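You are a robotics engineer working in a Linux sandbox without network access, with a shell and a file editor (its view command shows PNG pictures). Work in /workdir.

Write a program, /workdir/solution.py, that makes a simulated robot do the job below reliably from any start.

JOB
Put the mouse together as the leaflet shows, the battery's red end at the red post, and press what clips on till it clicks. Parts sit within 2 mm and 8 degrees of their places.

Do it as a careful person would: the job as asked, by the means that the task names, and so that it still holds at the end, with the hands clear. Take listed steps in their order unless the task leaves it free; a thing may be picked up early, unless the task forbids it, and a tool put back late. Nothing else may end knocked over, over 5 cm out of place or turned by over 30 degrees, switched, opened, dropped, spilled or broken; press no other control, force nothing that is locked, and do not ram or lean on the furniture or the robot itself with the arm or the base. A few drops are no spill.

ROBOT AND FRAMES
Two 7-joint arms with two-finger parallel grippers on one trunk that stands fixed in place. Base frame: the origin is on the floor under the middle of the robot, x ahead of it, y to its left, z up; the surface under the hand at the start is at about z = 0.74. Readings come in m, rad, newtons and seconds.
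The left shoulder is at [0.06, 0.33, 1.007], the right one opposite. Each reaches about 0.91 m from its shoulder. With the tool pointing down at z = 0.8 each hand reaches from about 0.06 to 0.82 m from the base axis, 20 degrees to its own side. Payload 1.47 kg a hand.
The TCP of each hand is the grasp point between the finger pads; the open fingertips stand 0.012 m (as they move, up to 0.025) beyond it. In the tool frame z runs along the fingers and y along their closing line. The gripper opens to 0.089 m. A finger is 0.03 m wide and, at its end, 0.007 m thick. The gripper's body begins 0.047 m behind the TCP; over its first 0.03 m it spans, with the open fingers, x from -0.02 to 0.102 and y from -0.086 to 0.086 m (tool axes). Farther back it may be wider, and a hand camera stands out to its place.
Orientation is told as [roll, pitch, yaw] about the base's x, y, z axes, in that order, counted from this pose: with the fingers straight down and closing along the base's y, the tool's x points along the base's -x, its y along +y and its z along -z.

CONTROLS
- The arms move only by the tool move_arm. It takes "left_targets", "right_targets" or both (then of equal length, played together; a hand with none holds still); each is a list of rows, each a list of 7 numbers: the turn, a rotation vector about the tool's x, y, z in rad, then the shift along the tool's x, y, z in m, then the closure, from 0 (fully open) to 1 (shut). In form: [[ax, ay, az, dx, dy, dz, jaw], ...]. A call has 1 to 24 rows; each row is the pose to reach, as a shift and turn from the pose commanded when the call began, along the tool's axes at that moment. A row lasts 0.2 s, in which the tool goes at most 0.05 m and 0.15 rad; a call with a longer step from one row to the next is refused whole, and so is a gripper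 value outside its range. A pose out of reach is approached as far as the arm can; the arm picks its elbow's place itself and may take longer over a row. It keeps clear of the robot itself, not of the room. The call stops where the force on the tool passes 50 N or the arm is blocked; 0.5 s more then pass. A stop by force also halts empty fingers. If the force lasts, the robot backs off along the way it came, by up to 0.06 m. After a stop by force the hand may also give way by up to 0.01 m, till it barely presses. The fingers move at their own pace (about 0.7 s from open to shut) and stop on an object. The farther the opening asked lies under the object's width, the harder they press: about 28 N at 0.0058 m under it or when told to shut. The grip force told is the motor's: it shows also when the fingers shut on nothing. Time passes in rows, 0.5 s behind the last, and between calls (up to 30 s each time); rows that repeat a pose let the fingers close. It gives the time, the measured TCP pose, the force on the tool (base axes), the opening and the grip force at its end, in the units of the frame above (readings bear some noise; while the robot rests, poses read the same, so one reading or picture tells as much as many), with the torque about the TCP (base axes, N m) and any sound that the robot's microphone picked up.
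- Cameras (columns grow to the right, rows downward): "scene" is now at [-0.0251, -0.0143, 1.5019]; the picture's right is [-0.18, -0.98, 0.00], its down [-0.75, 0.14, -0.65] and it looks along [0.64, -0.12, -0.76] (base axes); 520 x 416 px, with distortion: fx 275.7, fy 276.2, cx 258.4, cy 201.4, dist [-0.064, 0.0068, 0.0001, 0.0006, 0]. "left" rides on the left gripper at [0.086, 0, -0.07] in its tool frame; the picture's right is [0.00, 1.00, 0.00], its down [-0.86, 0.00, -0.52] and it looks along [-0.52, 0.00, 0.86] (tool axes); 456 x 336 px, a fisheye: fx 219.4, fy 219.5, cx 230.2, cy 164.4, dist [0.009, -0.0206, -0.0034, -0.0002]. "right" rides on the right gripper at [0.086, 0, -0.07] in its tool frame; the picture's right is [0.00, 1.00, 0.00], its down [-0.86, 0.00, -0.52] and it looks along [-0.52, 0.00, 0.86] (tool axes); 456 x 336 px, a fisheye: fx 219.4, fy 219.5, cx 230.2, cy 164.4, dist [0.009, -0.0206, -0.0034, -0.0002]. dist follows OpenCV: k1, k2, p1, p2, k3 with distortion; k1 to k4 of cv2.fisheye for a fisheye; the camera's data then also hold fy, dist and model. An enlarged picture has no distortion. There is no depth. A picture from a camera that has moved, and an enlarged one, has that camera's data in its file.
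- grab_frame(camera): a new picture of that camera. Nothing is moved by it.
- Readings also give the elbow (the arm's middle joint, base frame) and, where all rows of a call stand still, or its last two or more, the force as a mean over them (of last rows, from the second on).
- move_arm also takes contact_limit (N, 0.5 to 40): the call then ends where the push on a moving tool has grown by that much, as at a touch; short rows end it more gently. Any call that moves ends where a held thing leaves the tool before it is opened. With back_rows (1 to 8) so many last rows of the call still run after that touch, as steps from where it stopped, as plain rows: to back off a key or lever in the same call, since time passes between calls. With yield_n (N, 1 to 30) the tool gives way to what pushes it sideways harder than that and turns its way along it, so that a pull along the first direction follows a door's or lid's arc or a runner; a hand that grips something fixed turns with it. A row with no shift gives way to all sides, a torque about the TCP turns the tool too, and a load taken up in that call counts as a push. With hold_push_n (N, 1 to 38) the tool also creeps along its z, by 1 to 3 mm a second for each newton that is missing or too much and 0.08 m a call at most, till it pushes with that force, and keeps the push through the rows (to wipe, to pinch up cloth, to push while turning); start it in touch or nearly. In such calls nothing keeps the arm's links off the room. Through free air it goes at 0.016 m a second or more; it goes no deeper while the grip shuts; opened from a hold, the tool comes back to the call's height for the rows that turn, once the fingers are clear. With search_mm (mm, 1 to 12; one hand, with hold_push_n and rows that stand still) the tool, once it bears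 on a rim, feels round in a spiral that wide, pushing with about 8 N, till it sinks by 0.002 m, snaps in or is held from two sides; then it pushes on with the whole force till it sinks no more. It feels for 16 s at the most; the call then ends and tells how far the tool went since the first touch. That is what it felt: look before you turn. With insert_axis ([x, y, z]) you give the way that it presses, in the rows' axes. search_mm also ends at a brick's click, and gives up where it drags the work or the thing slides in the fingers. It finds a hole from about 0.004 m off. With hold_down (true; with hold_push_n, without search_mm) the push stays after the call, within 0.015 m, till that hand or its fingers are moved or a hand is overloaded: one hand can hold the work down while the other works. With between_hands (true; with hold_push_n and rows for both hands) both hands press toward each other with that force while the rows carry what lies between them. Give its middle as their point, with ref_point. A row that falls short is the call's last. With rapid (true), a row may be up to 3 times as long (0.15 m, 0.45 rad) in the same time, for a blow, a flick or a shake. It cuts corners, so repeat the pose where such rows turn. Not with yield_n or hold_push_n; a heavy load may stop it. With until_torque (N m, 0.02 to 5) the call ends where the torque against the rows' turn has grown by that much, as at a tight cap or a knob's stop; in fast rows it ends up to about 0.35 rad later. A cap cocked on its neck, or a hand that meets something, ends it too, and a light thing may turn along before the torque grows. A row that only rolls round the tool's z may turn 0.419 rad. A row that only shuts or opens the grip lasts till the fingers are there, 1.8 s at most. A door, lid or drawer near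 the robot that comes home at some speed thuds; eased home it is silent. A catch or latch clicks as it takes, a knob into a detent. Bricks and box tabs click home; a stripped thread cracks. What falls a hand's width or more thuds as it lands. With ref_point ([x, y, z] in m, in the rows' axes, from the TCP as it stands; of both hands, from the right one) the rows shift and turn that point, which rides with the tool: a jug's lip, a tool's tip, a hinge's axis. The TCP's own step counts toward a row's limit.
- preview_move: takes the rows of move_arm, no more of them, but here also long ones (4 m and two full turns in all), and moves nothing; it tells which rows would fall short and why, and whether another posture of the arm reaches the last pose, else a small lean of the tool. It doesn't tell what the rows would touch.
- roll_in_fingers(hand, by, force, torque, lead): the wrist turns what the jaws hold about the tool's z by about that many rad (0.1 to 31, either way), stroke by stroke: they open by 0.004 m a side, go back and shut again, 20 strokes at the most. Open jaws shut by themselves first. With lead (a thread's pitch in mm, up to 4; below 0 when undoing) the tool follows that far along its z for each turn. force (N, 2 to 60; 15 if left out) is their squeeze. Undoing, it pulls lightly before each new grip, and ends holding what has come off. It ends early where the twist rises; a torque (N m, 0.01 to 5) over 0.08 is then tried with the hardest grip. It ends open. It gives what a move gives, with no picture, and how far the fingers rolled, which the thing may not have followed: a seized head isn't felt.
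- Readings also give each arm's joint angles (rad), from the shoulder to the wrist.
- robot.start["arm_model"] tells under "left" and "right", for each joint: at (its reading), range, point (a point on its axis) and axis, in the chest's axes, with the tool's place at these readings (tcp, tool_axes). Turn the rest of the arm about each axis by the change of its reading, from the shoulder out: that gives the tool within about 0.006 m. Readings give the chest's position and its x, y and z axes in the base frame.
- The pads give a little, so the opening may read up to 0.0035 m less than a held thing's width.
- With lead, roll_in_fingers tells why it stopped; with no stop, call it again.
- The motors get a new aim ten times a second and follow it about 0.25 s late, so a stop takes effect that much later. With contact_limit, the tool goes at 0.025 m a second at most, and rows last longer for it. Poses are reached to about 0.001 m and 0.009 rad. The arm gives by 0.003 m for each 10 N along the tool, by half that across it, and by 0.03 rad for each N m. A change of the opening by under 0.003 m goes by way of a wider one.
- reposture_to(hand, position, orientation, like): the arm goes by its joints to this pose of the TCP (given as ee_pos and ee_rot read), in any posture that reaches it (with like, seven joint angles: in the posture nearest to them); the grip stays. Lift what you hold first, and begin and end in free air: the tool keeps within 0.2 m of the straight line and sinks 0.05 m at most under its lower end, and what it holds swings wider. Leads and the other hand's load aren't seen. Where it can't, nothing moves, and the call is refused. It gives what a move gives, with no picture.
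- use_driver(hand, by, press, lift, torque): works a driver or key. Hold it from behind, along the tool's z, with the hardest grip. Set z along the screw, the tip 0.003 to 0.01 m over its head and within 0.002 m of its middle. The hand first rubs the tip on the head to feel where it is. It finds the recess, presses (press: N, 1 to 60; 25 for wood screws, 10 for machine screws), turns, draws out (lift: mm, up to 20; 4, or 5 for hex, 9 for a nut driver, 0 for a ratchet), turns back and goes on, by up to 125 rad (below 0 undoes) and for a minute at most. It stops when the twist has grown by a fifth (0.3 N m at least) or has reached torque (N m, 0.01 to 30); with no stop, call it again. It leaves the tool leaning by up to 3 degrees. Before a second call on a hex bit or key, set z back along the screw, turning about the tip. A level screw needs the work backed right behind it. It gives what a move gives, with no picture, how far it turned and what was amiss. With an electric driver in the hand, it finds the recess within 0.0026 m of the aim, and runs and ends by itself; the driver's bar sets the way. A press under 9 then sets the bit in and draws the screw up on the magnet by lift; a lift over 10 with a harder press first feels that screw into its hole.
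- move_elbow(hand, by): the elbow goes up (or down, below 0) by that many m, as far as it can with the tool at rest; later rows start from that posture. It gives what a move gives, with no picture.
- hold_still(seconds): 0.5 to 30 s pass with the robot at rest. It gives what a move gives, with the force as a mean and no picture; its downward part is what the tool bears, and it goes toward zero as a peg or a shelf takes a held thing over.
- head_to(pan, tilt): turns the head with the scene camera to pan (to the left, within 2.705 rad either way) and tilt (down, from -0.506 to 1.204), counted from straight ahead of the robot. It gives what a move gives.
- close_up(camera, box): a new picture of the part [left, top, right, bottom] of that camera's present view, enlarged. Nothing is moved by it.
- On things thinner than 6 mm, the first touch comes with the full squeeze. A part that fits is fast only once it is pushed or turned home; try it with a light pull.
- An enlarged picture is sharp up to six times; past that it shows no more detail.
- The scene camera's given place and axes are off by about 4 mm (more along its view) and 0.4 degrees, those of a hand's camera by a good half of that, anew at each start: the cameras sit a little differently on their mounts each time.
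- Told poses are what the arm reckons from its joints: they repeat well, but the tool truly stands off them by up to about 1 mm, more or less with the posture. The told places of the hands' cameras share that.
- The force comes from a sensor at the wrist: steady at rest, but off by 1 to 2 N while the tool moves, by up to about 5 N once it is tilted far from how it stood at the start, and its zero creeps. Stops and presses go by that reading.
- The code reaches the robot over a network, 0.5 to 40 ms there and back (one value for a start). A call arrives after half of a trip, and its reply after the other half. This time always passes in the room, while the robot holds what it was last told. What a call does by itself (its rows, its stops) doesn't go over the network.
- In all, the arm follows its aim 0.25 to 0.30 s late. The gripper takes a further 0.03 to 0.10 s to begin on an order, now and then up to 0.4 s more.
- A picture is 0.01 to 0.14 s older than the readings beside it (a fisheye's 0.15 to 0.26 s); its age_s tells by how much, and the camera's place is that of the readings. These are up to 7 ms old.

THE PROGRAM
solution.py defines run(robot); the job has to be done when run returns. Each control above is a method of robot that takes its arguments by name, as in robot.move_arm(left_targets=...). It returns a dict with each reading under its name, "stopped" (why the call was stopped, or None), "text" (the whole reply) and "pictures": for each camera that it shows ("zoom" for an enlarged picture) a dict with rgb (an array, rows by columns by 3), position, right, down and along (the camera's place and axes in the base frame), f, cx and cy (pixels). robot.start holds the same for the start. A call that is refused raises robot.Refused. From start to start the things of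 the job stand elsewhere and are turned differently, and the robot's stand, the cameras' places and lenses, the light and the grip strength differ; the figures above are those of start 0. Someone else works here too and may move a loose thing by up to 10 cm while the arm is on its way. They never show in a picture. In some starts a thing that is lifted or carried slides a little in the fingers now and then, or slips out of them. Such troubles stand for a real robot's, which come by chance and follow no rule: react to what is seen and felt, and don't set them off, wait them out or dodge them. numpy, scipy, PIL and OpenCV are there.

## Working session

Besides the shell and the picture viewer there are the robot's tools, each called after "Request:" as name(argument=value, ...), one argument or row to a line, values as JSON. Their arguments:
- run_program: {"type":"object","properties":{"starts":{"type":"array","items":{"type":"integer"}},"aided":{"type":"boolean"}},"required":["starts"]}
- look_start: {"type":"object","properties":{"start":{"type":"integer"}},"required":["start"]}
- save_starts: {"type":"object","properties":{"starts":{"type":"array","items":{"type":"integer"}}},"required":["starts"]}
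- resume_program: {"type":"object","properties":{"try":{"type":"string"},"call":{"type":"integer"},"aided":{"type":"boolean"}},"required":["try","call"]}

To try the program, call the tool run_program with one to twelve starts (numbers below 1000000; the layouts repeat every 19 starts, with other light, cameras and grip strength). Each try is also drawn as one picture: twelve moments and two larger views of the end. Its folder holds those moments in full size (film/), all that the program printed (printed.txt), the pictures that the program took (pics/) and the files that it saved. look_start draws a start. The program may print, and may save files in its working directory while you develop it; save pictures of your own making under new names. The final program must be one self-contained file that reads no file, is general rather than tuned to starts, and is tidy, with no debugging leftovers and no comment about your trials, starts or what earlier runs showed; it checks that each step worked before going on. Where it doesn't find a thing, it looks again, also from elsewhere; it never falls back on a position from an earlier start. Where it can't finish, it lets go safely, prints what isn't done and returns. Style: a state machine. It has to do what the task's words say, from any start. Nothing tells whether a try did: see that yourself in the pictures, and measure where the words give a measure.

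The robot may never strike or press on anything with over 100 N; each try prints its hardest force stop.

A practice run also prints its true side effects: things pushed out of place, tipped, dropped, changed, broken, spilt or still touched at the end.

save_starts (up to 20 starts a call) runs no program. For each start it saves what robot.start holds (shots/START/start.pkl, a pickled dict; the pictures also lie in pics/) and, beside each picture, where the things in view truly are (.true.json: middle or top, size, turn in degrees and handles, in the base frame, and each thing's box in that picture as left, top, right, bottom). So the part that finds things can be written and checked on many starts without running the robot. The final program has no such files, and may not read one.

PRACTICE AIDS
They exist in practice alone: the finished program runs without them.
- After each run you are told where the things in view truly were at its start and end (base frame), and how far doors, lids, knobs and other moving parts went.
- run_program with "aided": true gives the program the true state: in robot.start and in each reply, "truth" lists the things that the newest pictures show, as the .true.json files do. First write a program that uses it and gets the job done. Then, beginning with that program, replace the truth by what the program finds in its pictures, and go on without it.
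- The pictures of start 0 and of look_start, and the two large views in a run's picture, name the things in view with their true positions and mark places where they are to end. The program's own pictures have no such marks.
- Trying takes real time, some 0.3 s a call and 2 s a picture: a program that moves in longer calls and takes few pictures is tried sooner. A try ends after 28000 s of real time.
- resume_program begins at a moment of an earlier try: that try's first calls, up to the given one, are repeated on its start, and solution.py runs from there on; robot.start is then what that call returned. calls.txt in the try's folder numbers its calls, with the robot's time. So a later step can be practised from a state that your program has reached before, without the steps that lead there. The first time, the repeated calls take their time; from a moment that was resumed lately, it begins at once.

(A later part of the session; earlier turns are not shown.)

```bash
cd /workdir && cat src/a_geometry.py
```

```text
"""Assembles the wireless mouse of the leaflet with two arms.

Every part is found with the hand cameras by fitting its shape to the edges of
several enlarged pictures.  A planner picks a grip that clears the neighbours
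both where the part lies and where it belongs; a part that lies the wrong way up
or out of reach is set down and taken again first.  A state machine runs the
steps, and each step is checked before the next begins.

Lengths are in millimetres, except in the calls to the robot.
"""
import itertools

import cv2
import numpy as np
from scipy.interpolate import CubicSpline
from scipy.spatial import ConvexHull
from scipy.spatial.transform import Rotation

# ---------------------------------------------------------------- geometry

DEG = np.pi / 180
EX, EY, EZ = np.eye(3)


def unit(v):
    v = np.asarray(v, float)
    return v / np.maximum(np.linalg.norm(v, axis=-1, keepdims=True), 1e-12)


def wrap(angle):
    return (angle + np.pi) % (2 * np.pi) - np.pi


def rot(vector):
    return cv2.Rodrigues(np.asarray(vector, float))[0]


def rotvec(matrix):
    return Rotation.from_matrix(matrix[:3, :3]).as_rotvec()


def angle_of(matrix):
    return np.arccos(np.clip((np.trace(matrix[:3, :3]) - 1) / 2, -1, 1))


def frame(rotation=None, origin=(0, 0, 0)):
    pose = np.eye(4)
    if rotation is not None:
        pose[:3, :3] = rotation
    pose[:3, 3] = origin
    return pose


def shift(x=0., y=0., z=0.):
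    return frame(None, (x, y, z))


def turn(axis, angle):
    return frame(rot(np.asarray(axis, float) * angle))


def inverse(pose):
    return frame(pose[:3, :3].T, -pose[:3, :3].T @ pose[:3, 3])


def apply(pose, points):
    return np.asarray(points, float) @ pose[:3, :3].T + pose[:3, 3]


def moved(pose, by):
    return shift(*by) @ pose


def twisted(pose, vector, about):
    """The pose turned by a rotation vector about a point."""
    about = np.asarray(about, float)
    return shift(*about) @ frame(rot(vector)) @ shift(*-about) @ pose


def blend(a, b, share):
    return frame(rot(share * rotvec(b @ inverse(a))) @ a[:3, :3], a[:3, 3] + share * (b[:3, 3] - a[:3, 3]))


def turn_between(a, b):
    """The shortest rotation vector that takes direction a to direction b."""
    a, b = unit(a), unit(b)
    axis = np.cross(a, b)
    if np.linalg.norm(axis) < 1e-9 and a @ b < 0:
        axis = np.cross(a, EX if abs(a[0]) < 0.9 else EY)
    return unit(axis) * np.arccos(np.clip(a @ b, -1, 1))


# ---------------------------------------------------------------- meshes

UNSEEN = -1  # paint of faces whose edges are not to be looked for


def ring(outline, z):
    return np.c_[outline, np.full(len(outline), z)]


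def circle(radius, x=0., y=0., count=32):
    a = np.arange(count) * 2 * np.pi / count
    return np.c_[x + radius * np.cos(a), y + radius * np.sin(a)]


def oblong(half_x, half_y, x=0., y=0., corner=0.):
    signs = np.array([[1, 1], [-1, 1], [-1, -1], [1, -1]])
    if not corner:
        return signs * [half_x, half_y] + [x, y]
    arcs = [(k + np.linspace(0, 1, 5)) * np.pi / 2 for k in range(4)]
    return np.vstack([s * [half_x - corner, half_y - corner] + corner * np.c_[np.cos(a), np.sin(a)]
                      for s, a in zip(signs, arcs)]) + [x, y]


def loft(rings, paints=0, caps=None, pose=None):
    """A closed surface through rings of equal point count: (points, triangles, paint of each triangle)."""
    n, bands = len(rings[0]), len(rings) - 1
    paints = np.broadcast_to(paints, bands)
    caps = (paints[0], paints[-1]) if caps is None else caps
    i = np.arange(n)
    j = (i + 1) % n
    triangles, paint = [], []
    for k in range(bands):
        a, b = k * n, (k + 1) * n
        triangles += [np.c_[a + i, a + j, b + j], np.c_[a + i, b + j, b + i]]
        paint += [paints[k]] * (2 * n)
    m = np.arange(1, n // 2 + 1)
    cap = np.vstack([np.c_[m - 1, m, n - m], np.c_[m, n - m - 1, n - m]])
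    cap = cap[(cap[:, 0] < cap[:, 1]) & (cap[:, 1] < cap[:, 2])]
    triangles += [cap[:, ::-1], cap + bands * n]
    paint += [caps[0]] * len(cap) + [caps[1]] * len(cap)
    points, triangles = np.vstack(rings), np.vstack(triangles)
    if pose is not None:
        points = apply(pose, points)
    if np.linalg.det(points[triangles]).sum() < 0:
        triangles = triangles[:, ::-1]
    return points, triangles, np.array(paint)


def prism(outline, low, high, paint=0, pose=None):
    return loft([ring(outline, low), ring(outline, high)], paint, pose=pose)


def block(x0, x1, y0, y1, z0, z1, paint=0):
    return prism(oblong(abs(x1 - x0) / 2, abs(y1 - y0) / 2, (x0 + x1) / 2, (y0 + y1) / 2), z0, z1, paint)


def spread_along(ends, lengths, spacing):
    """Evenly spaced points on a chain of segments, with the segment that each lies on."""
    reach = np.cumsum(lengths)
    at = np.arange(spacing / 2, reach[-1], spacing)
    k = np.searchsorted(reach, at)
    return k, ends[k, 1] + ((reach[k] - at) / lengths[k])[:, None] * (ends[k, 0] - ends[k, 1])


class Mesh:
    """Closed surfaces, and loops drawn on them, with the edges that a picture may show."""

    def __init__(self, surfaces, loops=()):
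        points, triangles, paints, count = [], [], [], 0
        for p, t, paint in surfaces:
            points.append(p)
            triangles.append(t + count)
            paints.append(paint)
            count += len(p)
        self.triangles, self.paint = np.vstack(triangles), np.concatenate(paints)
        ends = self.triangles[:, [0, 1, 1, 2, 2, 0]].reshape(-1, 2)
        order = np.argsort(ends.min(1) * count + ends.max(1), kind='stable')
        edges, sides = ends[order[::2]], order.reshape(-1, 2) // 3
        drawn = []
        for loop in loops:
            i = count + np.arange(len(loop))
            drawn.append(np.c_[i, np.roll(i, -1)])
            points.append(loop)
            count += len(loop)
        self.points = np.vstack(points).astype(float)
        a, b, c = self.points[self.triangles].transpose(1, 0, 2)
        self.normals = unit(np.cross(b - a, c - a))
        keep = (self.paint[sides] != UNSEEN).all(1)
        self.edges, self.sides = edges[keep], sides[keep]
        bend = (self.normals[self.sides[:, 0]] * self.normals[self.sides[:, 1]]).sum(1)
        self.crease = (bend < np.cos(35 * DEG)) | (self.paint[self.sides[:, 0]] != self.paint[self.sides[:, 1]])
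        self.drawn = np.vstack(drawn) if drawn else np.zeros((0, 2), int)
        self.centre = (self.points.min(0) + self.points.max(0)) / 2
        self.radius = np.linalg.norm(self.points - self.centre, axis=1).max()
        self.hull = self.points[ConvexHull(self.points).vertices]
        self.sketches = {}

    def facing(self, eye):
        return ((eye - self.points[self.triangles[:, 0]]) * self.normals).sum(1) > 0

    def hides(self, points, eye, slack=0.4):
        """Which points lie behind the mesh as seen from the eye (all in the mesh's frame)."""
        hidden = np.zeros(len(points), bool)
        if not len(points):
            return hidden
        axes = rot(turn_between(EZ, points.mean(0) - eye))
        p, q = (self.points - eye) @ axes, (points - eye) @ axes
        faces = self.triangles[self.facing(eye) & (p[self.triangles, 2].min(1) > 1)]
        corner = (p[:, :2] / np.maximum(p[:, 2:], 1))[faces]
        ray = q[:, :2] / q[:, 2:]
        low, high = corner.min(1), corner.max(1)
        i, f = np.nonzero((ray[:, :1] >= low[:, 0]) & (ray[:, :1] <= high[:, 0])
                          & (ray[:, 1:] >= low[:, 1]) & (ray[:, 1:] <= high[:, 1]))
        d = corner[f] - ray[i, None]
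        share = d[:, [1, 2, 0], 0] * d[:, [2, 0, 1], 1] - d[:, [1, 2, 0], 1] * d[:, [2, 0, 1], 0]
        total = share.sum(1, keepdims=True)
        share = share / np.where(np.abs(total) < 1e-14, 1e-14, total)
        depth = 1 / np.maximum((share / p[faces[f], 2]).sum(1), 1e-9)
        hidden[i[(share > 0).all(1) & (depth < q[i, 2] - slack)]] = True
        return hidden

    def outline(self, eye, spacing):
        """Evenly spread points on the edges seen from the eye, their directions, and which lie on a rim."""
        front = self.facing(eye)[self.sides]
        rim = front[:, 0] != front[:, 1]
        shown = rim | (self.crease & front[:, 0])
        ends = np.where(front[:, :1], self.edges, self.edges[:, ::-1])
        ends = self.points[np.vstack([ends[shown], self.drawn])]
        rim = np.r_[rim[shown], np.zeros(len(self.drawn), bool)]
        length = np.linalg.norm(unit(ends[:, 1] - eye) - unit(ends[:, 0] - eye), axis=1)
        k, points = spread_along(ends, length, spacing)
        seen = ~self.hides(points, eye)
        return points[seen], unit(ends[k, 1] - ends[k, 0])[seen], rim[k][seen]

    def sketch(self, eye):
        """A rough outline, remembered for each direction of view."""
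        key = tuple(np.round(unit(eye - self.centre) * 6).astype(int))
        if key not in self.sketches:
            direction = unit(np.add(key, (0.02, 0.03, 0.01)))
            self.sketches[key] = self.outline(self.centre + 20 * self.radius * direction, 1 / 200)
        return self.sketches[key]

    def cloud(self):
        """Points on the surface and along its creases, about a millimetre apart."""
        a, b, c = self.points[self.triangles].transpose(1, 0, 2)
        area = np.cumsum(np.linalg.norm(np.cross(b - a, c - a), axis=1) / 2)
        k = np.searchsorted(area, np.arange(0.5, area[-1]))
        u, v = (np.arange(len(k))[:, None] * [0.7548777, 0.5698403] % 1).T
        u, v = np.where(u + v > 1, [1 - u, 1 - v], [u, v])[..., None]
        ends = self.points[self.edges[self.crease]]
        creases = spread_along(ends, np.linalg.norm(ends[:, 1] - ends[:, 0], axis=1), 0.6)[1]
        return np.vstack([a[k] + u * (b - a)[k] + v * (c - a)[k], creases])
```

```bash
cd /workdir && cat src/b_models.py
```

```text
# ---------------------------------------------------------------- the parts

# A paint is a range of log(red / green), log(blue / green) and log(brightness against the mat).
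PAINTS = {
    'pink': ((0.50, 0.95), (0.03, 0.35), (-1.0, 0.8)),
    'red': ((0.85, 1.60), (-0.45, 0.00), (-0.8, 0.8)),
    'blue': ((-0.90, -0.25), (0.40, 1.00), (-0.9, 0.7)),
    'yellow': ((0.12, 0.35), (-1.90, -1.00), (-0.6, 0.8)),
    'brass': ((-0.08, 0.35), (-1.40, -0.50), (-0.8, 0.8)),
    'green': ((-0.90, -0.48), (-0.60, -0.32), (-0.7, 0.3)),
    'grey': ((-0.05, 0.04), (-0.03, 0.06), (-0.7, 0.12)),
    'white': ((-0.03, 0.05), (-0.17, -0.02), (-0.3, 0.8)),
    'black': ((-0.10, 0.10), (-0.15, 0.12), (-3.0, -0.9)),
}
UPRIGHT = [(0, 0, -1)]
ON_EDGE = turn(EX, 90 * DEG)


class Kind:
    """A sort of thing: its shape and paints, where fingers can pinch it and which sides it rests on."""

    def __init__(self, name, surfaces, loops=(), bulk=(), paints=(), pinches=(), downs=UPRIGHT, axis=EZ, folds=1,
                 flip=None):
        self.name, self.mesh, self.paints, self.pinches = name, Mesh(surfaces, loops), paints, pinches
        self.cloud = Mesh([*surfaces, *bulk]).cloud()
        self.downs, self.axis, self.round = unit(downs), axis, folds > 2
        self.symmetries = [turn(axis, 2 * np.pi * k / folds) for k in range(folds)]
        if flip is not None:
            self.symmetries += [pose @ turn(flip, np.pi) for pose in self.symmetries]

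    def nearest(self, pose, to):
        """The pose that looks the same as this one and is turned least from the other."""
        if self.round:
            pose = min((pose @ same for same in self.symmetries), key=lambda p: angle_of(inverse(to) @ p))
            return frame(rot(turn_between(to[:3, :3] @ self.axis, pose[:3, :3] @ self.axis)) @ to[:3, :3], pose[:3, 3])
        return min((pose @ same for same in self.symmetries), key=lambda p: angle_of(inverse(to) @ p))

    def apart(self, pose, other):
        """Distance between the middles and angle between the attitudes of two poses."""
        pose = self.nearest(pose, other)
        middles = apply(pose, self.mesh.centre), apply(other, self.mesh.centre)
        return np.linalg.norm(middles[0] - middles[1]), angle_of(inverse(other) @ pose)


def pinch(axis, x, y, z):
    """The two faces of a box across an axis, as points; a single number stands for plus and minus that."""
    spans = [span if np.ndim(span) else (-span, span) for span in (x, y, z)]
    lines = [np.linspace(low, high, 1 + int(min(np.ceil(high - low), 12))) for low, high in spans]
    return axis, [np.array(list(itertools.product(*[[spans[k][end]] if axis[k] else lines[k] for k in range(3)])))
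                  for end in (0, 1)]


def turned(profile, paints=0, x=0., y=0., count=24, pose=None):
    return loft([ring(circle(radius, x, y, count), z) for radius, z in profile], paints, pose=pose)


def rounded(half_x, half_y, corner, profile):
    return loft([ring(oblong(half_x - inset, half_y - inset, corner=corner - inset / 2), z) for inset, z in profile])


def arc(a, b, power, start, end, count):
    angles = np.linspace(start, end, count)
    rays = np.c_[np.cos(angles), np.sin(angles)]
    return rays * [a, b] * (np.abs(rays) ** power).sum(1, keepdims=True) ** (-1 / power)


def pocket(shape):
    return loft([ring(shape(grown), z) for grown, z in ((1.3, 3.5), (1.3, 9), (1, 9), (0.73, 9), (0, 8.27), (0, 4))],
                [UNSEEN, UNSEEN, 0, 0, 0], caps=(UNSEEN, 0))


def fork(x, y):
    prong = np.array([[5, 11.5], [5, 16.3], [3.16, 16.3], [1.83, 14.2], [1.83, 11.5]])
    return [block(x - 5, x + 5, y - 1.53, y + 1.53, 0, 11.5)] + [
        prism(prong * [side, 1] + [x, 0], -y - 1.53, -y + 1.53, pose=ON_EDGE) for side in (1, -1)]


def make_base():
    plate, sole = (arc(a, b, 2.78, 0, 2 * np.pi, 65)[:-1] for a, b in ((56.2, 25.2), (59.9, 29)))
    nose = np.array([[51, 17], [51, 19.3], [55, 17], [58, 12.8], [60, 4], [57, 4]])
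    surfaces = [block(4.1, 6.6, -4, 4, 9, 15.9), block(-49.25, -47.2, -4, 4, 9, 14.35),
                prism(nose, -7.2, 7.2, UNSEEN, ON_EDGE), prism(sole, 0, 3.4, UNSEEN),
                pocket(lambda e: oblong(25.6 + e, 7.4 + e, -21.5)), pocket(lambda e: oblong(6.26 + e, 8.26 + e, 17)),
                pocket(lambda e: oblong(6.26 + e, 2.5 + e, -29, 14))]
    for side in (1, -1):
        surfaces += [block(-25, 25, side * 29.56, side * 37.4, 0, 3.35), block(side * 60.6, side * 68.43, -11, 11, 0, 3.35),
                     turned([(2.2, 9), (2.2, 17.95), (1.2, 19.1)], 0, 14.5, side * 15, 16),
                     pocket(lambda e: circle(6.26 + e, -5, side * 17))]
    bulk = [prism(plate, 4, 9), prism(sole, 0, 4), prism(nose, -7.2, 7.2, pose=ON_EDGE)]
    return Kind('base', surfaces, [ring(plate, 9)], bulk)


def make_circuit_board():
    surfaces = [prism(np.array([[-21, -21], [7, -21], [21, -14], [21, 14], [7, 21], [-21, 21]]), 0, 1.55)]
    loops = [ring(oblong(4, 5.45, -12.1), 1.55)]
    for side in (1, -1):
        surfaces += fork(10, side * 5.3) + [loft([
            ring(oblong(6.63 + grown, 3.12 + grown, 3.95, side * 13.03), z)
            for grown, z in ((1.55, 1.55), (1.55, 4.6), (0.82, 4.6), (0, 3.78), (0, 1.56))])]
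        loops.append(ring(circle(2.5, -14.6, side * 15, 24), 1.55))
    return Kind('circuit board', surfaces, loops, paints=['green'], downs=UPRIGHT + [(-0.5, 0, 1)],
                pinches=[pinch(EY, (5, 15), 6.83, (2, 13)), pinch(EY, (-21, 7), 21, (0, 1.55))])


def make_cover(colour, side):
    share = np.linspace(0, 1, 13)
    stations = 8.55 + 49.4 * np.sin(share * 0.45 * np.pi) / np.sin(0.45 * np.pi)
    sizes = CubicSpline(np.linspace(0, 1, 5), [(29, 31.8), (28.06, 27.2), (25.07, 21.53), (19.63, 15.78), (12.76, 9.4)])
    rings = []
    for x, size in zip(stations, sizes(share)):
        walls = [arc(a, b, 2.62, 0, np.arctan2((1 - (7.65 / a) ** 2.62) ** (1 / 2.62), 7.65 / a), 10)
                 for a, b in (size, size - 1.88)]
        rings.append(np.c_[np.full(20, x), np.vstack([walls[0], walls[1][::-1]])] * [1, side, 1])
    tube = turned([(2.35, 7.2), (2.35, 6.7), (3.62, 6.7), (3.62, 25)], 1, 14.5, side * 15, 16)
    return Kind(f'{colour} cover', [loft(rings), tube], paints=[colour], pinches=[(EX, [rings[0], rings[-1]])],
                downs=[(-0.07, -0.986 * side, -0.154), (0.23, 0.77 * side, 0.6)])


def make_palm_shell():
    rings = []
    for x in 8.4 - 68.26 * np.sin(np.linspace(0, np.pi / 2, 14)):
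        u = x / 60
        a = 29.08 * (1 - abs(u) ** 2.71) ** (1 / 2.71)
        b = (32.86 - 6.31 * u - 0.57 * u * u) * (1 - abs(u) ** 2.16) ** (1 / 2.16)
        walls = arc(a, b, 2.62, 0, np.pi, 21), arc(max(a - 1.9, 1), max(b - 1.9, 0.5), 2.62, np.pi, 0, 21)
        rings.append(np.c_[np.full(42, x), np.vstack(walls)])
    return Kind('palm shell', [loft(rings)], paints=['pink'], pinches=[pinch(EY, (-18, 8), 29, (0, 8))],
                downs=UPRIGHT + [(-0.1, 0, 1), (1, 0, 0)])


ALL_SIDES = UPRIGHT + [EX, EY, EZ]
BASE = make_base()
RECEIVER = Kind('receiver', [block(-6, 6, -2.1, 2.1, 0, 9.9),
                             rounded(7, 3.05, 1.1, [(0.8, 9.9), (0, 10.7), (0, 16.2), (0.8, 17)])],
                paints=['blue'], downs=UPRIGHT + [(1, 0, -0.09), (0, 1, -0.09), EZ], folds=2,
                pinches=[pinch(EY, 6, 3.05, (10.7, 16.2)), pinch(EX, 7, 2, (10.7, 16.2)), pinch(EZ, 6, 2.1, (0, 17))])
BATTERY = Kind('battery', [turned([(6.95, -24.75), (6.95, 12.2), (6.95, 23.3), (2.5, 23.3), (2.5, 24.75)], [0, 1, 2, 2],
                                  pose=turn(EY, 90 * DEG))],
               paints=['red', 'black'], axis=EX, folds=12, pinches=[pinch(EY, (-24, 23), 6.95, 0), pinch(EX, 24.75, 1.5, 1.5)])
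WEIGHT = Kind('weight', [turned([(5.3, -8.5), (6, -7.8), (6, 7.8), (5.3, 8.5)])], paints=['brass'],
              downs=UPRIGHT + [EY], folds=12, flip=EX, pinches=[pinch(EX, 6, 0, 7.8), pinch(EZ, 3.5, 3.5, 8.5)])
LENS = Kind('lens', [block(-6, 6, -8, 8, 0, 4.1), block(-3.4, 3.4, -4.95, 4.95, 4.1, 13.4)], paints=['yellow'],
            downs=UPRIGHT + [(1, 0, 0.28), (0, 1, 0.33), EZ], folds=2,
            pinches=[pinch(EY, 3.4, 4.95, (4.1, 13.4)), pinch(EX, 3.4, 4.95, (4.1, 13.4)),
                     pinch(EY, 6, 8, (0, 4.1)), pinch(EX, 6, 8, (0, 4.1)), pinch(EZ, 3.4, 4.95, (0, 13.4))])
CIRCUIT_BOARD = make_circuit_board()
SWITCH = Kind('microswitch', [block(-6.35, 6.35, -2.85, 2.85, 0, 9), block(-1.3, 1.3, -0.7, 0.7, 9, 9.5)],
              paints=['red'], downs=ALL_SIDES, folds=2,
              pinches=[pinch(axis, 6.35, 2.85, (0, 9)) for axis in (EX, EY, EZ)])
WHEEL = Kind('scroll wheel', [turned([(9.35, -3.3), (10, -2.7), (10, 2.7), (9.35, 3.3)], count=36, pose=ON_EDGE),
                              turned([(1.5, -6.9), (1.5, 6.9)], count=12, pose=ON_EDGE)],
             paints=['grey'], downs=UPRIGHT + [(0, 1, -0.45)], axis=EY, folds=12, flip=EZ,
             pinches=[(EY, [apply(ON_EDGE, ring(circle(9.3), z)) for z in (3.3, -3.3)]), pinch(EX, 10, 2.7, 0)])
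BUTTON = Kind('speed button', [rounded(6.55, 7.25, 2.1, [(0, 0), (0, 7.2), (0.4, 7.6), (0, 8), (0, 23.05), (1.05, 24.1)])],
              [ring(oblong(4.4, 5.9), 0)], paints=['white'], downs=ALL_SIDES, folds=2,
              pinches=[pinch(EY, 4.5, 7.25, (0, 23)), pinch(EX, 6.55, 5.2, (0, 23)), pinch(EZ, 5, 6, (0, 24.1))])
PINK_COVER, GREY_COVER, PALM_SHELL = make_cover('pink', 1), make_cover('grey', -1), make_palm_shell()

# The project board carries the base in its middle, with the nose along x, and a few stands.
MAT = (-300, 300, -175, 115)
MAT_HEIGHT, BASKET_HEIGHT, SHIRT_HEIGHT = 11., 49., 82.
BASKETS = [(-616, -319, -206, 36), (319, 616, -206, 36)]
LEAFLET_WIDTH, LEAFLET_LENGTH, LEAFLET_SLOPE = 422., 302., 62 * DEG
PROJECT_BOARD = Mesh([block(*MAT, -MAT_HEIGHT, 0)])
LEAFLET = Mesh([block(-LEAFLET_WIDTH / 2, LEAFLET_WIDTH / 2, 0, LEAFLET_LENGTH, -5, 0)])
LEAFLET_LEAN = shift(z=2.4 - MAT_HEIGHT) @ turn(EX, LEAFLET_SLOPE)
STAND_PIN = Kind('stand pin', [turned([(3.9, 0), (3.9, 6.6), (2.1, 6.6), (2.1, 11.9), (1.1, 13)], count=16)], folds=12)
RAIL = Kind('rail', [block(-2, 2, -17, 17, 0, 8)])
BAR = Kind('bar', [block(-14, 14, -1.3, 1.3, 0, 3)])
STANDS = [(STAND_PIN, shift(194.6, 45)), (STAND_PIN, shift(194.6, -5)), (RAIL, shift(-142, -95)), (RAIL, shift(-118, -95)),
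          (BAR, shift(-212, 78.8)), (BAR, shift(-212, 61.2)), (Kind('holder', [block(-14.8, 14.8, -9, 9, 0, 5)]), shift(-125, 70)),
          (Kind('wheel stand', fork(0, 5.3) + fork(0, -5.3)), shift(125, 65))]
ON_STANDS = {CIRCUIT_BOARD: shift(-130, -95, 8), WHEEL: shift(125, 65, 13)}
```

```bash
cd /workdir && cat src/c_arm.py; cat dev/build.sh
```

```text
# ---------------------------------------------------------------- arms

FULL_OPENING = 88.7
MOUNT = frame(rot(EY * -31.14 * DEG) @ rot(EZ * 90 * DEG), (85.67, 0, -70.29))
FINGERS_DOWN = np.diag([1., -1., -1.])
WRIST_BEHIND, WRIST_OFFSET, STRETCH = 247., 76., 648.


class Failure(Exception):
    """A step did not work; the state machine decides what to do about it."""


def tip_of(opening):
    """How far the fingertips stand beyond the TCP."""
    return np.sqrt(55 ** 2 - (opening / 2 - 9) ** 2) - 29.7


def tool_axes(heading, lean=(0, 0, 0)):
    """Fingers down with the camera toward the heading, then leant by a rotation vector."""
    return rot(lean) @ rot(EZ * heading) @ FINGERS_DOWN


class Rig:
    """The robot's controls and its latest readings."""

    def __init__(self, robot):
        self.robot, self.readings = robot, dict(robot.start)
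        self.arms = [Arm(self, 'left'), Arm(self, 'right')]

    def call(self, control, **arguments):
        try:
            reply = getattr(self.robot, control)(**arguments)
        except self.robot.Refused as refusal:
            raise Failure(f'{control} was refused: {refusal}')
        self.readings.update(reply)
        return reply

    def other(self, arm):
        return self.arms[arm is self.arms[0]]


class Arm:
    """One arm: its kinematics, its moves and its gripper."""

    def __init__(self, rig, side):
        self.rig, self.side, self.sign = rig, side, 1 if side == 'left' else -1
        start = rig.readings
        model, chest = start['arm_model'][side], np.array(start['chest axes']).T
        chest = frame(chest, 1000 * np.array(start['chest position']))
        self.zero, self.limits = np.array(model['at']), np.array(model['range'])
        self.pivots = apply(chest, 1000 * np.array(model['point']))
        self.axes = unit(np.array(model['axis']) @ chest[:3, :3].T)
        tool = Rotation.from_matrix(np.array(model['tool_axes']).T).as_matrix()
        self.tool = chest @ frame(tool, 1000 * np.array(model['tcp']))
        self.shoulder = apply(chest, (60, 330 * self.sign, 0))
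        self.lens = start['pictures'][side]
        self.mount, self.bias = MOUNT, np.zeros(3)
        self.aim, self.jaw = self.pose, self.opening

    def reading(self, name):
        return np.array(self.rig.readings[f'{self.side}_{name}'], float)

    @property
    def pose(self):
        axes = Rotation.from_euler('xyz', self.reading('ee_rot')).as_matrix() @ np.diag([-1., 1., -1.])
        return frame(axes, 1000 * self.reading('ee_pos') + self.bias)

    @property
    def opening(self):
        return 1000 * float(self.reading('opening'))

    @property
    def force(self):
        return self.reading('ft_force')

    def forward(self, joints):
        """The tool's pose, and a point on each joint's axis with its direction."""
        pose, pivots, axes = np.eye(4), [], []
        for pivot, axis, angle in zip(self.pivots, self.axes, joints - self.zero):
            pivots.append(apply(pose, pivot))
            axes.append(pose[:3, :3] @ axis)
            rotation = rot(axis * angle)
            pose = pose @ frame(rotation, pivot - rotation @ pivot)
        return pose @ self.tool, np.array(pivots), np.array(axes)

    def attitude(self, pose):
        """The tool's lean, and its spin counted from where the camera faces away from the shoulder."""
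        lean = turn_between(-EZ, pose[:3, 2])
        x = rot(-lean) @ pose[:3, 0]
        return lean, wrap(np.arctan2(x[1], x[0]) - self.bearing(pose[:3, 3] - WRIST_BEHIND * pose[:3, 2]))

    def bearing(self, point):
        return np.arctan2(point[1] - self.shoulder[1], point[0] - self.shoulder[0])

    def posed(self, position, lean, spin):
        wrist = position + WRIST_BEHIND * rot(lean) @ EZ
        return frame(tool_axes(self.bearing(wrist) + spin, lean), position)

    def slack(self, pose):
        """How much farther the arm could stretch at this pose."""
        span = pose[:3, 3] - WRIST_BEHIND * pose[:3, 2] - self.shoulder
        along = span @ pose[:3, 2]
        return STRETCH - np.hypot(along, np.sqrt(max(span @ span - along ** 2, 0)) - WRIST_OFFSET)

    def solve(self, pose):
        """Joint angles of the natural, elbow-up posture at this pose, or None."""
        if self.slack(pose) < 2:
            return None
        lean, spin = self.attitude(pose)
        bearing = self.bearing(pose[:3, 3] - WRIST_BEHIND * pose[:3, 2])
        joints = np.array([-self.sign * bearing, 0.4, 0, 1.6, 0, 1.2, self.sign * spin])
        for step in range(60):
            reached, pivots, axes = self.forward(joints)
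            miss = np.r_[pose[:3, 3] - reached[:3, 3], 250 * rotvec(pose @ inverse(reached))]
            if np.linalg.norm(miss) < 0.5:
                within = (joints > self.limits[:, 0] + 0.2) & (joints < self.limits[:, 1] - 0.2)
                return joints if within.all() else None
            jacobian = np.vstack([np.cross(axes, reached[:3, 3] - pivots).T, 250 * axes.T])
            change = jacobian.T @ np.linalg.solve(jacobian @ jacobian.T + 60 * np.eye(6), miss)
            joints = joints + change * min(1, 0.4 / np.abs(change).max())
        return None

    def run(self, poses, stride=40., rest=0, **options):
        """Go through the poses in straight rows; the reason if the arm was stopped, else None."""
        rows, previous = [], self.aim
        for pose in poses:
            count = max(np.linalg.norm(pose[:3, 3] - previous[:3, 3]) / stride,
                        angle_of(inverse(previous) @ pose) / (0.13 * min(stride / 20, 1)), 1)
            rows += [blend(previous, pose, share) for share in np.linspace(0, 1, int(np.ceil(count)) + 1)[1:]]
            previous = pose
        rows += [previous] * rest
        closure = float(np.clip(1 - self.jaw / FULL_OPENING, 0, 1))
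        for first in range(0, len(rows), 24):
            batch = rows[first:first + 24]
            steps = [inverse(self.aim) @ pose for pose in batch]
            targets = [[*map(float, rotvec(step)), *map(float, step[:3, 3] / 1000), closure] for step in steps]
            reply = self.rig.call('move_arm', **{f'{self.side}_targets': targets}, **options)
            self.aim = frame(rot(rotvec(batch[-1])), batch[-1][:3, 3])
            short = np.linalg.norm(self.aim[:3, 3] - self.pose[:3, 3]) > 4 + 0.4 * np.linalg.norm(self.force)
            if reply['stopped'] or short or 'hold_push_n' in options:
                self.aim = self.pose
                return reply['stopped'] or ('the arm fell short' if 'hold_push_n' not in options else None)
        return None

    def go(self, *poses, **options):
        reason = self.run(poses, **options)
        if reason:
            raise Failure(f'{self.side} arm: {reason}')

    def way(self, start, goal, spin=None):
        """Poses from start to goal that turn the wrist the way round which its last joint allows."""
        (lean0, spin0), (lean1, spin1) = self.attitude(start), self.attitude(goal)
        spin0 = spin0 if spin is None else spin + wrap(spin0 - spin)
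        count = 1 + int(max(np.linalg.norm(goal[:3, 3] - start[:3, 3]) / 36,
                            (abs(spin1 - spin0) + np.linalg.norm(lean1 - lean0)) / 0.11))
        return [self.posed(start[:3, 3] + k * (goal[:3, 3] - start[:3, 3]), lean0 + k * (lean1 - lean0),
                           spin0 + k * (spin1 - spin0)) for k in np.arange(1, count + 1) / count]

    @property
    def spin(self):
        return self.sign * self.reading('joint angles')[6]

    def set_jaw(self, opening, rest=1):
        self.jaw = min(opening, FULL_OPENING)
        self.go(self.aim, rest=rest)
#!/bin/bash
# usage: dev/build.sh [dev/eN.py]  -> solution.py
cd /workdir; cat src/*.py "$@" > solution.py
```

```bash
cd /workdir && cat dev/vis0.py; cat dev/canvas.py; cat dev/t0.py; cat dev/fit_station.py; cat dev/fit_station2.py; cat tools_truth.py
```

```text
# dev-time multi view shape fitting
import sys,pickle,glob
exec(open('/workdir/dev/geom_old.py').read())
from scipy.optimize import least_squares
np.set_printoptions(suppress=True,linewidth=200,precision=2)
MOUNT=frame(Rotation.from_matrix(np.array([[0,1,0],[-0.8559,0,-0.5172],[-0.5172,0,0.8559]]).T).as_matrix(),(85.67,0,-70.29))
def load(run): return pickle.load(open(glob.glob(f'/workdir/runs/{run}*')[0]+'/log.pkl','rb'))
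class V:
    def __init__(s,pic):
        s.rgb=pic['rgb']; s.f=pic['f']; s.c=np.array([pic['cx'],pic['cy']])
        s.told=frame(Rotation.from_matrix(np.array([pic['right'],pic['down'],pic['along']]).T).as_matrix(),np.array(pic['position'])*1000)
        s.im=cv2.GaussianBlur(s.rgb.astype('f4'),(0,0),0.8)
    def px(s,P): return s.c+s.f*P[:,:2]/P[:,2:]
def peaks(v,uv,n,R,sig):
    t=np.c_[-n[:,1],n[:,0]]; k=np.arange(-R-2,R+3); prof=0
    for o in (-2,-1,0,1,2):
        g=(uv+o*t)[:,None]+k[None,:,None]*n[:,None]
        prof=prof+cv2.remap(v.im,g[...,0].astype('f4'),g[...,1].astype('f4'),cv2.INTER_LINEAR,borderMode=cv2.BORDER_REPLICATE)/5
    g=np.linalg.norm(prof[:,2:]-prof[:,:-2],axis=2)/2
    m=g[:,1:-1]; pk=(m>=g[:,:-2])&(m>g[:,2:]); d=k[2:-2]
    sub=0.5*(g[:,:-2]-g[:,2:])/np.minimum(g[:,:-2]-2*m+g[:,2:],-1e-6)
    st=np.maximum(m-1.5,0); st=st/(st+6)
    sc=pk*st*np.exp(-0.5*((d+sub*pk)/sig)**2)
    j=sc.argmax(1); i=np.arange(len(j))
    return d[j]+sub[i,j]*pk[i,j], st[i,j]*(sc[i,j]>0)
def response(v):
    if not hasattr(v,'resp'):
        gx=cv2.Sobel(v.im,cv2.CV_32F,1,0)/8; gy=cv2.Sobel(v.im,cv2.CV_32F,0,1)/8
        a=(gx*gx-gy*gy).sum(2); b=2*(gx*gy).sum(2); out=[]
        for k in range(8):
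            m=np.maximum(np.sqrt(np.maximum(a*np.cos(k*np.pi/4)+b*np.sin(k*np.pi/4),0))-1.5,0); out.append(np.pad(cv2.GaussianBlur((m/(m+6)).astype('f4'),(0,0),1.2),64))
        v.resp=np.array(out)
    return v.resp
def bestshift(v,uv,n,R):
    r=response(v); b=np.round(np.arctan2(n[:,1],n[:,0])/(np.pi/8)).astype(int)%8; u=uv.round().astype(int)+64; acc=0
    for k,(x,y) in zip(b,u): acc=acc+r[k,y-R:y+R+1,x-R:x+R+1]
    y,x=np.unravel_index(acc.argmax(),acc.shape); return np.array([x-R,y-R])
def tw(x): return frame(rot(x[3:]/100),x[:3])
def shapefit(make,par,free,views,poses,cam,sched=((14,7),(8,4),(5,2.5),(4,1.5),(3,1.2)),fit_cam=True,view_sig=(0.25,0.1),pose_sig=None,spacing=4,occl=None,par_sig=1.5,group=None,quiet=False):
    """views share object pose poses[group[i]]; cam = tool-frame correction"""
    par=dict(par); nv=len(views); group=group or [0]*nv; no=len(poses)
    x=np.r_[[par[k] for k in free],np.zeros(6*no),cam,np.zeros(6*nv)]; nf=len(free); x0=x.copy()
    pose_sig=np.array(pose_sig if pose_sig is not None else [50,50,50,50,50,50.])
    def unpack(x):
        p=dict(par); p.update(zip(free,x[:nf]))
        T=[poses[k]@tw(x[nf+6*k:nf+6*k+6]) for k in range(no)]; c=x[nf+6*no:nf+6*no+6]
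        C=[v.told@tw(c)@tw(x[nf+6*no+6+6*i:][:6]) for i,v in enumerate(views)]
        return p,T,C
    cache={}
    def pts(p):
        k=tuple(p.values())
        if k not in cache:
            if len(cache)>200: cache.clear()
            a=make(p); cache[k]=np.vstack([s[0] for s in a[0]]+list(a[1]))
        return cache[k]
    for R,sig in sched:
        p,T,C=unpack(x); mesh=Mesh(*make(p)); obs=[]
        for i,v in enumerate(views):
            A=inverse(C[i])@T[group[i]]; e,sh,rim=mesh.outline(inverse(A)[:3,3],spacing/v.f)
            P=mesh.along(e,sh); uv=v.px(apply(A,P)); t=unit(v.px(apply(A,P+1e-3*unit(mesh.points[e[:,1]]-mesh.points[e[:,0]])))-uv); n=np.c_[-t[:,1],t[:,0]]
            ok=(uv>3).all(1)&(uv<np.array(v.rgb.shape[1::-1])-4).all(1)
            if occl: ok&=~occl(i,apply(T[group[i]],P),C[i])
            e,sh,uv,n=e[ok],sh[ok],uv[ok],n[ok]
            R_=R
            if R>=20: uv=uv+bestshift(v,uv,n,R); R_=5
            d,w=peaks(v,uv,n,R_,min(sig,R_)); obs.append((e,sh,uv+d[:,None]*n,n,w))
        def raw(x):
            p,T,C=unpack(x); Q=pts(p); r=[]
            for i,v in enumerate(views):
                e,sh,m,n,w=obs[i]; P=Q[e[:,0]]+sh[:,None]*(Q[e[:,1]]-Q[e[:,0]])
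                r.append(((v.px(apply(inverse(C[i])@T[group[i]],P))-m)*n).sum(1))
            return np.concatenate(r)
        W=np.concatenate([o[4] for o in obs])
        ps=np.r_[np.full(nf,par_sig),np.tile(pose_sig,no),([3,3,3,.4,.4,.4] if fit_cam else [1e-3]*6),np.tile([view_sig[0]]*3+[view_sig[1]]*3,nv)]
        r=raw(x); J=np.array([(raw(x+1e-3*e)-r)/1e-3 for e in np.eye(len(x))]).T; dx=np.zeros(len(x))
        for it in range(12):
            rr=r+J@dx; w=W/(1+(rr/(0.6*sig*(1+3*0.6**it*(R>=20))))**2)**2/4
            dx=np.linalg.solve(J.T@(J*w[:,None])+np.diag(ps**-2.),-J.T@(w*r)-(x-x0)/ps**2)
        x=x+dx
    r=raw(x); p,T,C=unpack(x); good=(W>0.15)&(np.abs(r)<1.5)
    sd=np.sqrt(np.diag(np.linalg.inv(J.T@(J*w[:,None])+np.diag(ps**-2.))))
    if not quiet:
        print('inliers %.2f rms %.2f'%(good.mean(),np.sqrt(np.mean(r[good]**2))),'cam',x[nf+6*no:][:6],'view rms',x[nf+6*no+6:].reshape(-1,6).std(0))
        print(' '.join(f"{k}={p[k]:.2f}({s:.2f})" for k,s in zip(free,sd)))
        for t in T: print('pose',t[:3,3],Rotation.from_matrix(t[:3,:3]).as_euler('xyz',degrees=True))
    return p,T,x[nf+6*no:][:6],C
def overlay(mesh,views,Ts,C,cols=3,scale=1.0,out='/workdir/pics/m.png',crop=None):
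    ims=[]
    for v,T,c in zip(views,Ts,C):
        A=inverse(c)@T; e,sh,rim=mesh.outline(inverse(A)[:3,3],5/v.f); uv=v.px(apply(A,mesh.along(e,sh)))
        im=cv2.resize(v.rgb,None,fx=scale,fy=scale,interpolation=cv2.INTER_CUBIC)
        for u in ((uv+.5)*scale-.5).round().astype(int):
            if 0<=u[0]<im.shape[1] and 0<=u[1]<im.shape[0]: im[u[1],u[0]]=(0,255,255)
        if crop: k=int(crop*im.shape[0]); im=im[k:-k,k:-k]
        ims.append(im)
    while len(ims)%cols: ims.append(ims[0]*0)
    cv2.imwrite(out,np.vstack([np.hstack(ims[i:i+cols]) for i in range(0,len(ims),cols)])[...,::-1])
import pickle,glob,sys,numpy as np,cv2
def log(s): return pickle.load(open(glob.glob(f'/workdir/runs/01[23]_start{s}')[0]+'/log.pkl','rb'))
def canvas(s):
    L=log(s)[1:]; P=[l['pic'] for l in L]
    x0=min(-p['cx'] for p in P); y0=min(-p['cy'] for p in P)
    W=int(max(p['rgb'].shape[1]-p['cx'] for p in P)-x0)+1; H=int(max(p['rgb'].shape[0]-p['cy'] for p in P)-y0)+1
    im=np.zeros((H,W,3),'u1')
    for p in P:
        x=int(round(-p['cx']-x0)); y=int(round(-p['cy']-y0)); h,w=p['rgb'].shape[:2]; im[y:y+h,x:x+w]=p['rgb'][:H-y,:W-x]
    return im,P
if __name__=='__main__':
    im,P=canvas(int(sys.argv[1])); print(im.shape,[(p['f'],p['cx'],p['cy'],p['rgb'].shape) for p in P]); cv2.imwrite('/workdir/pics/m.png',im[...,::-1])
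import time; t=time.time()
exec(open('/workdir/src/a_geometry.py').read()+open('/workdir/src/b_models.py').read())
print(time.time()-t); np.set_printoptions(suppress=True,precision=3)
from scipy.optimize import minimize
for k in (BASE,RECEIVER,BATTERY,WEIGHT,LENS,CIRCUIT_BOARD,SWITCH,WHEEL,BUTTON,PINK_COVER,PALM_SHELL):
    m=k.mesh; T=m.points[m.triangles]; v=np.linalg.det(T)/6; com=(T.sum(1)/4*v[:,None]).sum(0)/v.sum()
    t=time.time(); o=m.outline(m.centre+[30,50,150],5/1000); t=time.time()-t
    print(k.name,len(m.triangles),len(k.cloud),len(o[0]),len(m.sketch(m.centre+[30,50,150])[0]),'ms %.1f'%(t*1e3),'vol %.0f'%v.sum(),com)
    if k in (PINK_COVER,PALM_SHELL,LENS,WHEEL,RECEIVER,CIRCUIT_BOARD):
        h=ConvexHull(m.hull); out={}
        for d in unit(np.random.randn(150,3)):
            for it in range(600):
                p=m.hull[np.argmax(m.hull@d)]-com; d=unit(d-(p-(p@d)*d)*0.004*0.992**it)
            out.setdefault(tuple(np.round(d*5)),[]).append(d)
        print('   ',[(np.mean(v,0).round(2).tolist(),len(v)) for v in out.values() if len(v)>2])
exec(open('/workdir/dev/fit_parts.py').read().split("if __name__")[0])
B=pickle.load(open('/workdir/dev/base.pkl','rb'))[1][0]
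views=[V(l['pic']) for l in L if l['tag']=='pins']
par=dict(R=4,h=6.5,r=2.2,h2=12,r2=1.2,h3=13.2,x1=194.5,y1=45,x2=194.5,y2=-5)
p,Ts,_,C=shapefit(pins,par,list(par),views,[B],cam,fit_cam=False,sched=((10,5),(7,3.5),(5,2.5),(4,1.5),(3,1.2),(3,1)),view_sig=(.3,.01),pose_sig=[.01]*6,par_sig=1.,spacing=2)
overlay(Mesh(*pins(p)),views,Ts*4,C,cols=4,scale=1.6,crop=.22,out='/workdir/pics/m1.png')
for name in ('pcb','wheel'):
    make,par,T=M[name]; views=[V(l['pic']) for l in L if l['tag']==name]
    p,Ts,_,C=shapefit(make,par,[],views,[T],cam,fit_cam=False,sched=((40,8),(20,3),(6,3),(4,1.5)),view_sig=(.2,.01),pose_sig=[2,2,.3,.2,.2,2],quiet=True)
    print(name,(inverse(B)@Ts[0])[:3,3])
    if name=='pcb':
        def rails(p):
            g=O(p); return [block(g.x0,g.x1,-g.w,g.w,-8,0),block(g.x2,g.x3,-g.w,g.w,-8,0)],[]
        pm=Mesh(*pcb(par)); T=Ts[0]; views=views[:4]+views[-1:]
        q,T2,_,C=shapefit(rails,dict(x0=-14,x1=-10,x2=10,x3=14,w=15),['x0','x1','x2','x3','w'],views,Ts,cam,fit_cam=False,sched=((19,8),(10,5),(7,3.5),(5,2.5),(4,1.5)),view_sig=(.1,.01),pose_sig=[.01]*6,occl=lambda i,P,c: pm.hides(apply(inverse(T),P),(inverse(T)@c)[:3,3])&(np.arange(len(P))>0))
        overlay(Mesh(*rails(q)),views,Ts*8,C,cols=5,scale=.72,out='/workdir/pics/m2.png')
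a=cv2.imread('/workdir/pics/m1.png'); b=cv2.imread('/workdir/pics/m2.png'); w=min(a.shape[1],b.shape[1]); cv2.imwrite('/workdir/pics/m.png',np.vstack([a[:,:w],b[:,:w]]))
exec(open('/workdir/dev/fit_base.py').read().replace("L=load('010'); views=[V(l['pic']) for l in L if l['tag']=='base']","").split("if __name__")[0])
bp=pickle.load(open('/workdir/dev/base.pkl','rb'))[0]; base=make(bp)
def station(p):
    g=type('o',(),p); S=list(base[0]); Lp=list(base[1])
    S+=[block(g.bx0,g.bx1,g.by0,g.by1,-g.bt,0),block(g.hx-g.hl,g.hx+g.hl,g.hy-g.hw,g.hy+g.hw,0,g.hz)]
    Lp.append(ring(oblong(g.il,g.iw,g.hx,g.hy),g.hz))
    for s in (1,-1): S.append(block(g.rx-g.rl,g.rx+g.rl,g.ry+s*g.r0,g.ry+s*g.r1,0,g.rz))
    for y in (45,-5): S.append(loft([ring(circle(r,194.5,y,12),z) for r,z in ((3.9,0),(3.9,6.7),(2.1,6.7),(2.1,12),(1.1,13.1))]))
    S.append(block(-130-14,-130-10,-95-17,-95+17,0,8,9))
    return S,Lp,[9]
par=dict(bx0=-300,bx1=300,by0=-175,by1=115,bt=11,hx=-124,hy=70,hl=13.5,hw=9,hz=5,il=6.5,iw=2.7,rx=-212,ry=70,rl=13.5,r0=7.5,r1=10,rz=3)

views=[];Ts=[];grp=[]
for s in (3,0,6,10):
    L=pickle.load(open(glob.glob(f'/workdir/runs/01[23]_start{s}')[0]+'/log.pkl','rb')); vs=[V(l['pic']) for l in L[1:]]; b=L[0]['base']*1000
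    T=frame(rot([0,0,-np.pi/2]),(*b,751))
    bs=lambda p:base
    p,T1,cam,C=shapefit(bs,par,[],vs[1:2],[T],np.zeros(6),fit_cam=False,sched=((40,4),(4,2),(3,1)),view_sig=(.01,.001),pose_sig=[10,10,3,.3,.3,.5],spacing=2,quiet=True)
    p,T1,cam,C=shapefit(station,par,[],vs,T1,np.zeros(6),fit_cam=False,sched=((5,3),(4,2),(3,1.5)),view_sig=(.01,.001),pose_sig=[5,5,5,.5,.5,.5],spacing=3)
    views+=vs; Ts+=T1; grp+=[len(Ts)-1]*6
p,Ts,cam,C=shapefit(station,par,list(par),views,Ts,np.zeros(6),fit_cam=False,sched=((5,3),(4,2),(3,1.5),(3,1)),view_sig=(.1,.001),pose_sig=[5,5,5,.5,.5,.5],spacing=2,par_sig=1,group=grp)
overlay(Mesh(*station(p)),views[:6],Ts[:1]*6,C,cols=3)
# rays -> leaflet / baskets
from itertools import product
for k in range(4):
    print(k,Ts[k][:3,3])
pickle.dump((Ts,C),open('/workdir/dev/scene.pkl','wb'))
def hit(i,u,v,z):
    vv=views[i]; A=inverse(Ts[grp[i]])@C[i]; d=A[:3,:3]@np.r_[(np.array([u,v])-vv.c)/vv.f,1]; return A[:3,3]+d*(z-A[2,3])/d[2]
print('leaflet foot',hit(1,40,121,-11),hit(2,181,126,-11))
print('left basket rim',hit(0,100,190,49),hit(0,218,235,49),hit(3,50,219,49),hit(3,150,180,49))
print('right basket rim',hit(2,400,191,49),hit(2,300,235,49),hit(5,450,222,49))
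import json,glob,pickle
for s in range(19):
    seen={}
    for f in glob.glob(f'shots/{s}/pics/*.true.json'):
        d=json.load(open(f))
        if s==0 and 'scene' in f: print(str(d)[:600])
        for t in (d if isinstance(d,list) else d.get('things',[])):
            seen[(t['name'],tuple(t['centre']))]=t
    st=pickle.load(open(f'shots/{s}/start.pkl','rb'))
    print('== start',s, st['left_ee_pos'],st['right_ee_pos'],st['chest position'],st['head pan, tilt'])
    for k in sorted(seen):
        t=seen[k]
        if 'shirt' in k[0]: continue
        print('   ',t['name'][:22].ljust(22),t['centre'],t.get('yaw'),t.get('tilt'), t.get('size') if (s==0 or 'basket' in k[0]) else '')
```

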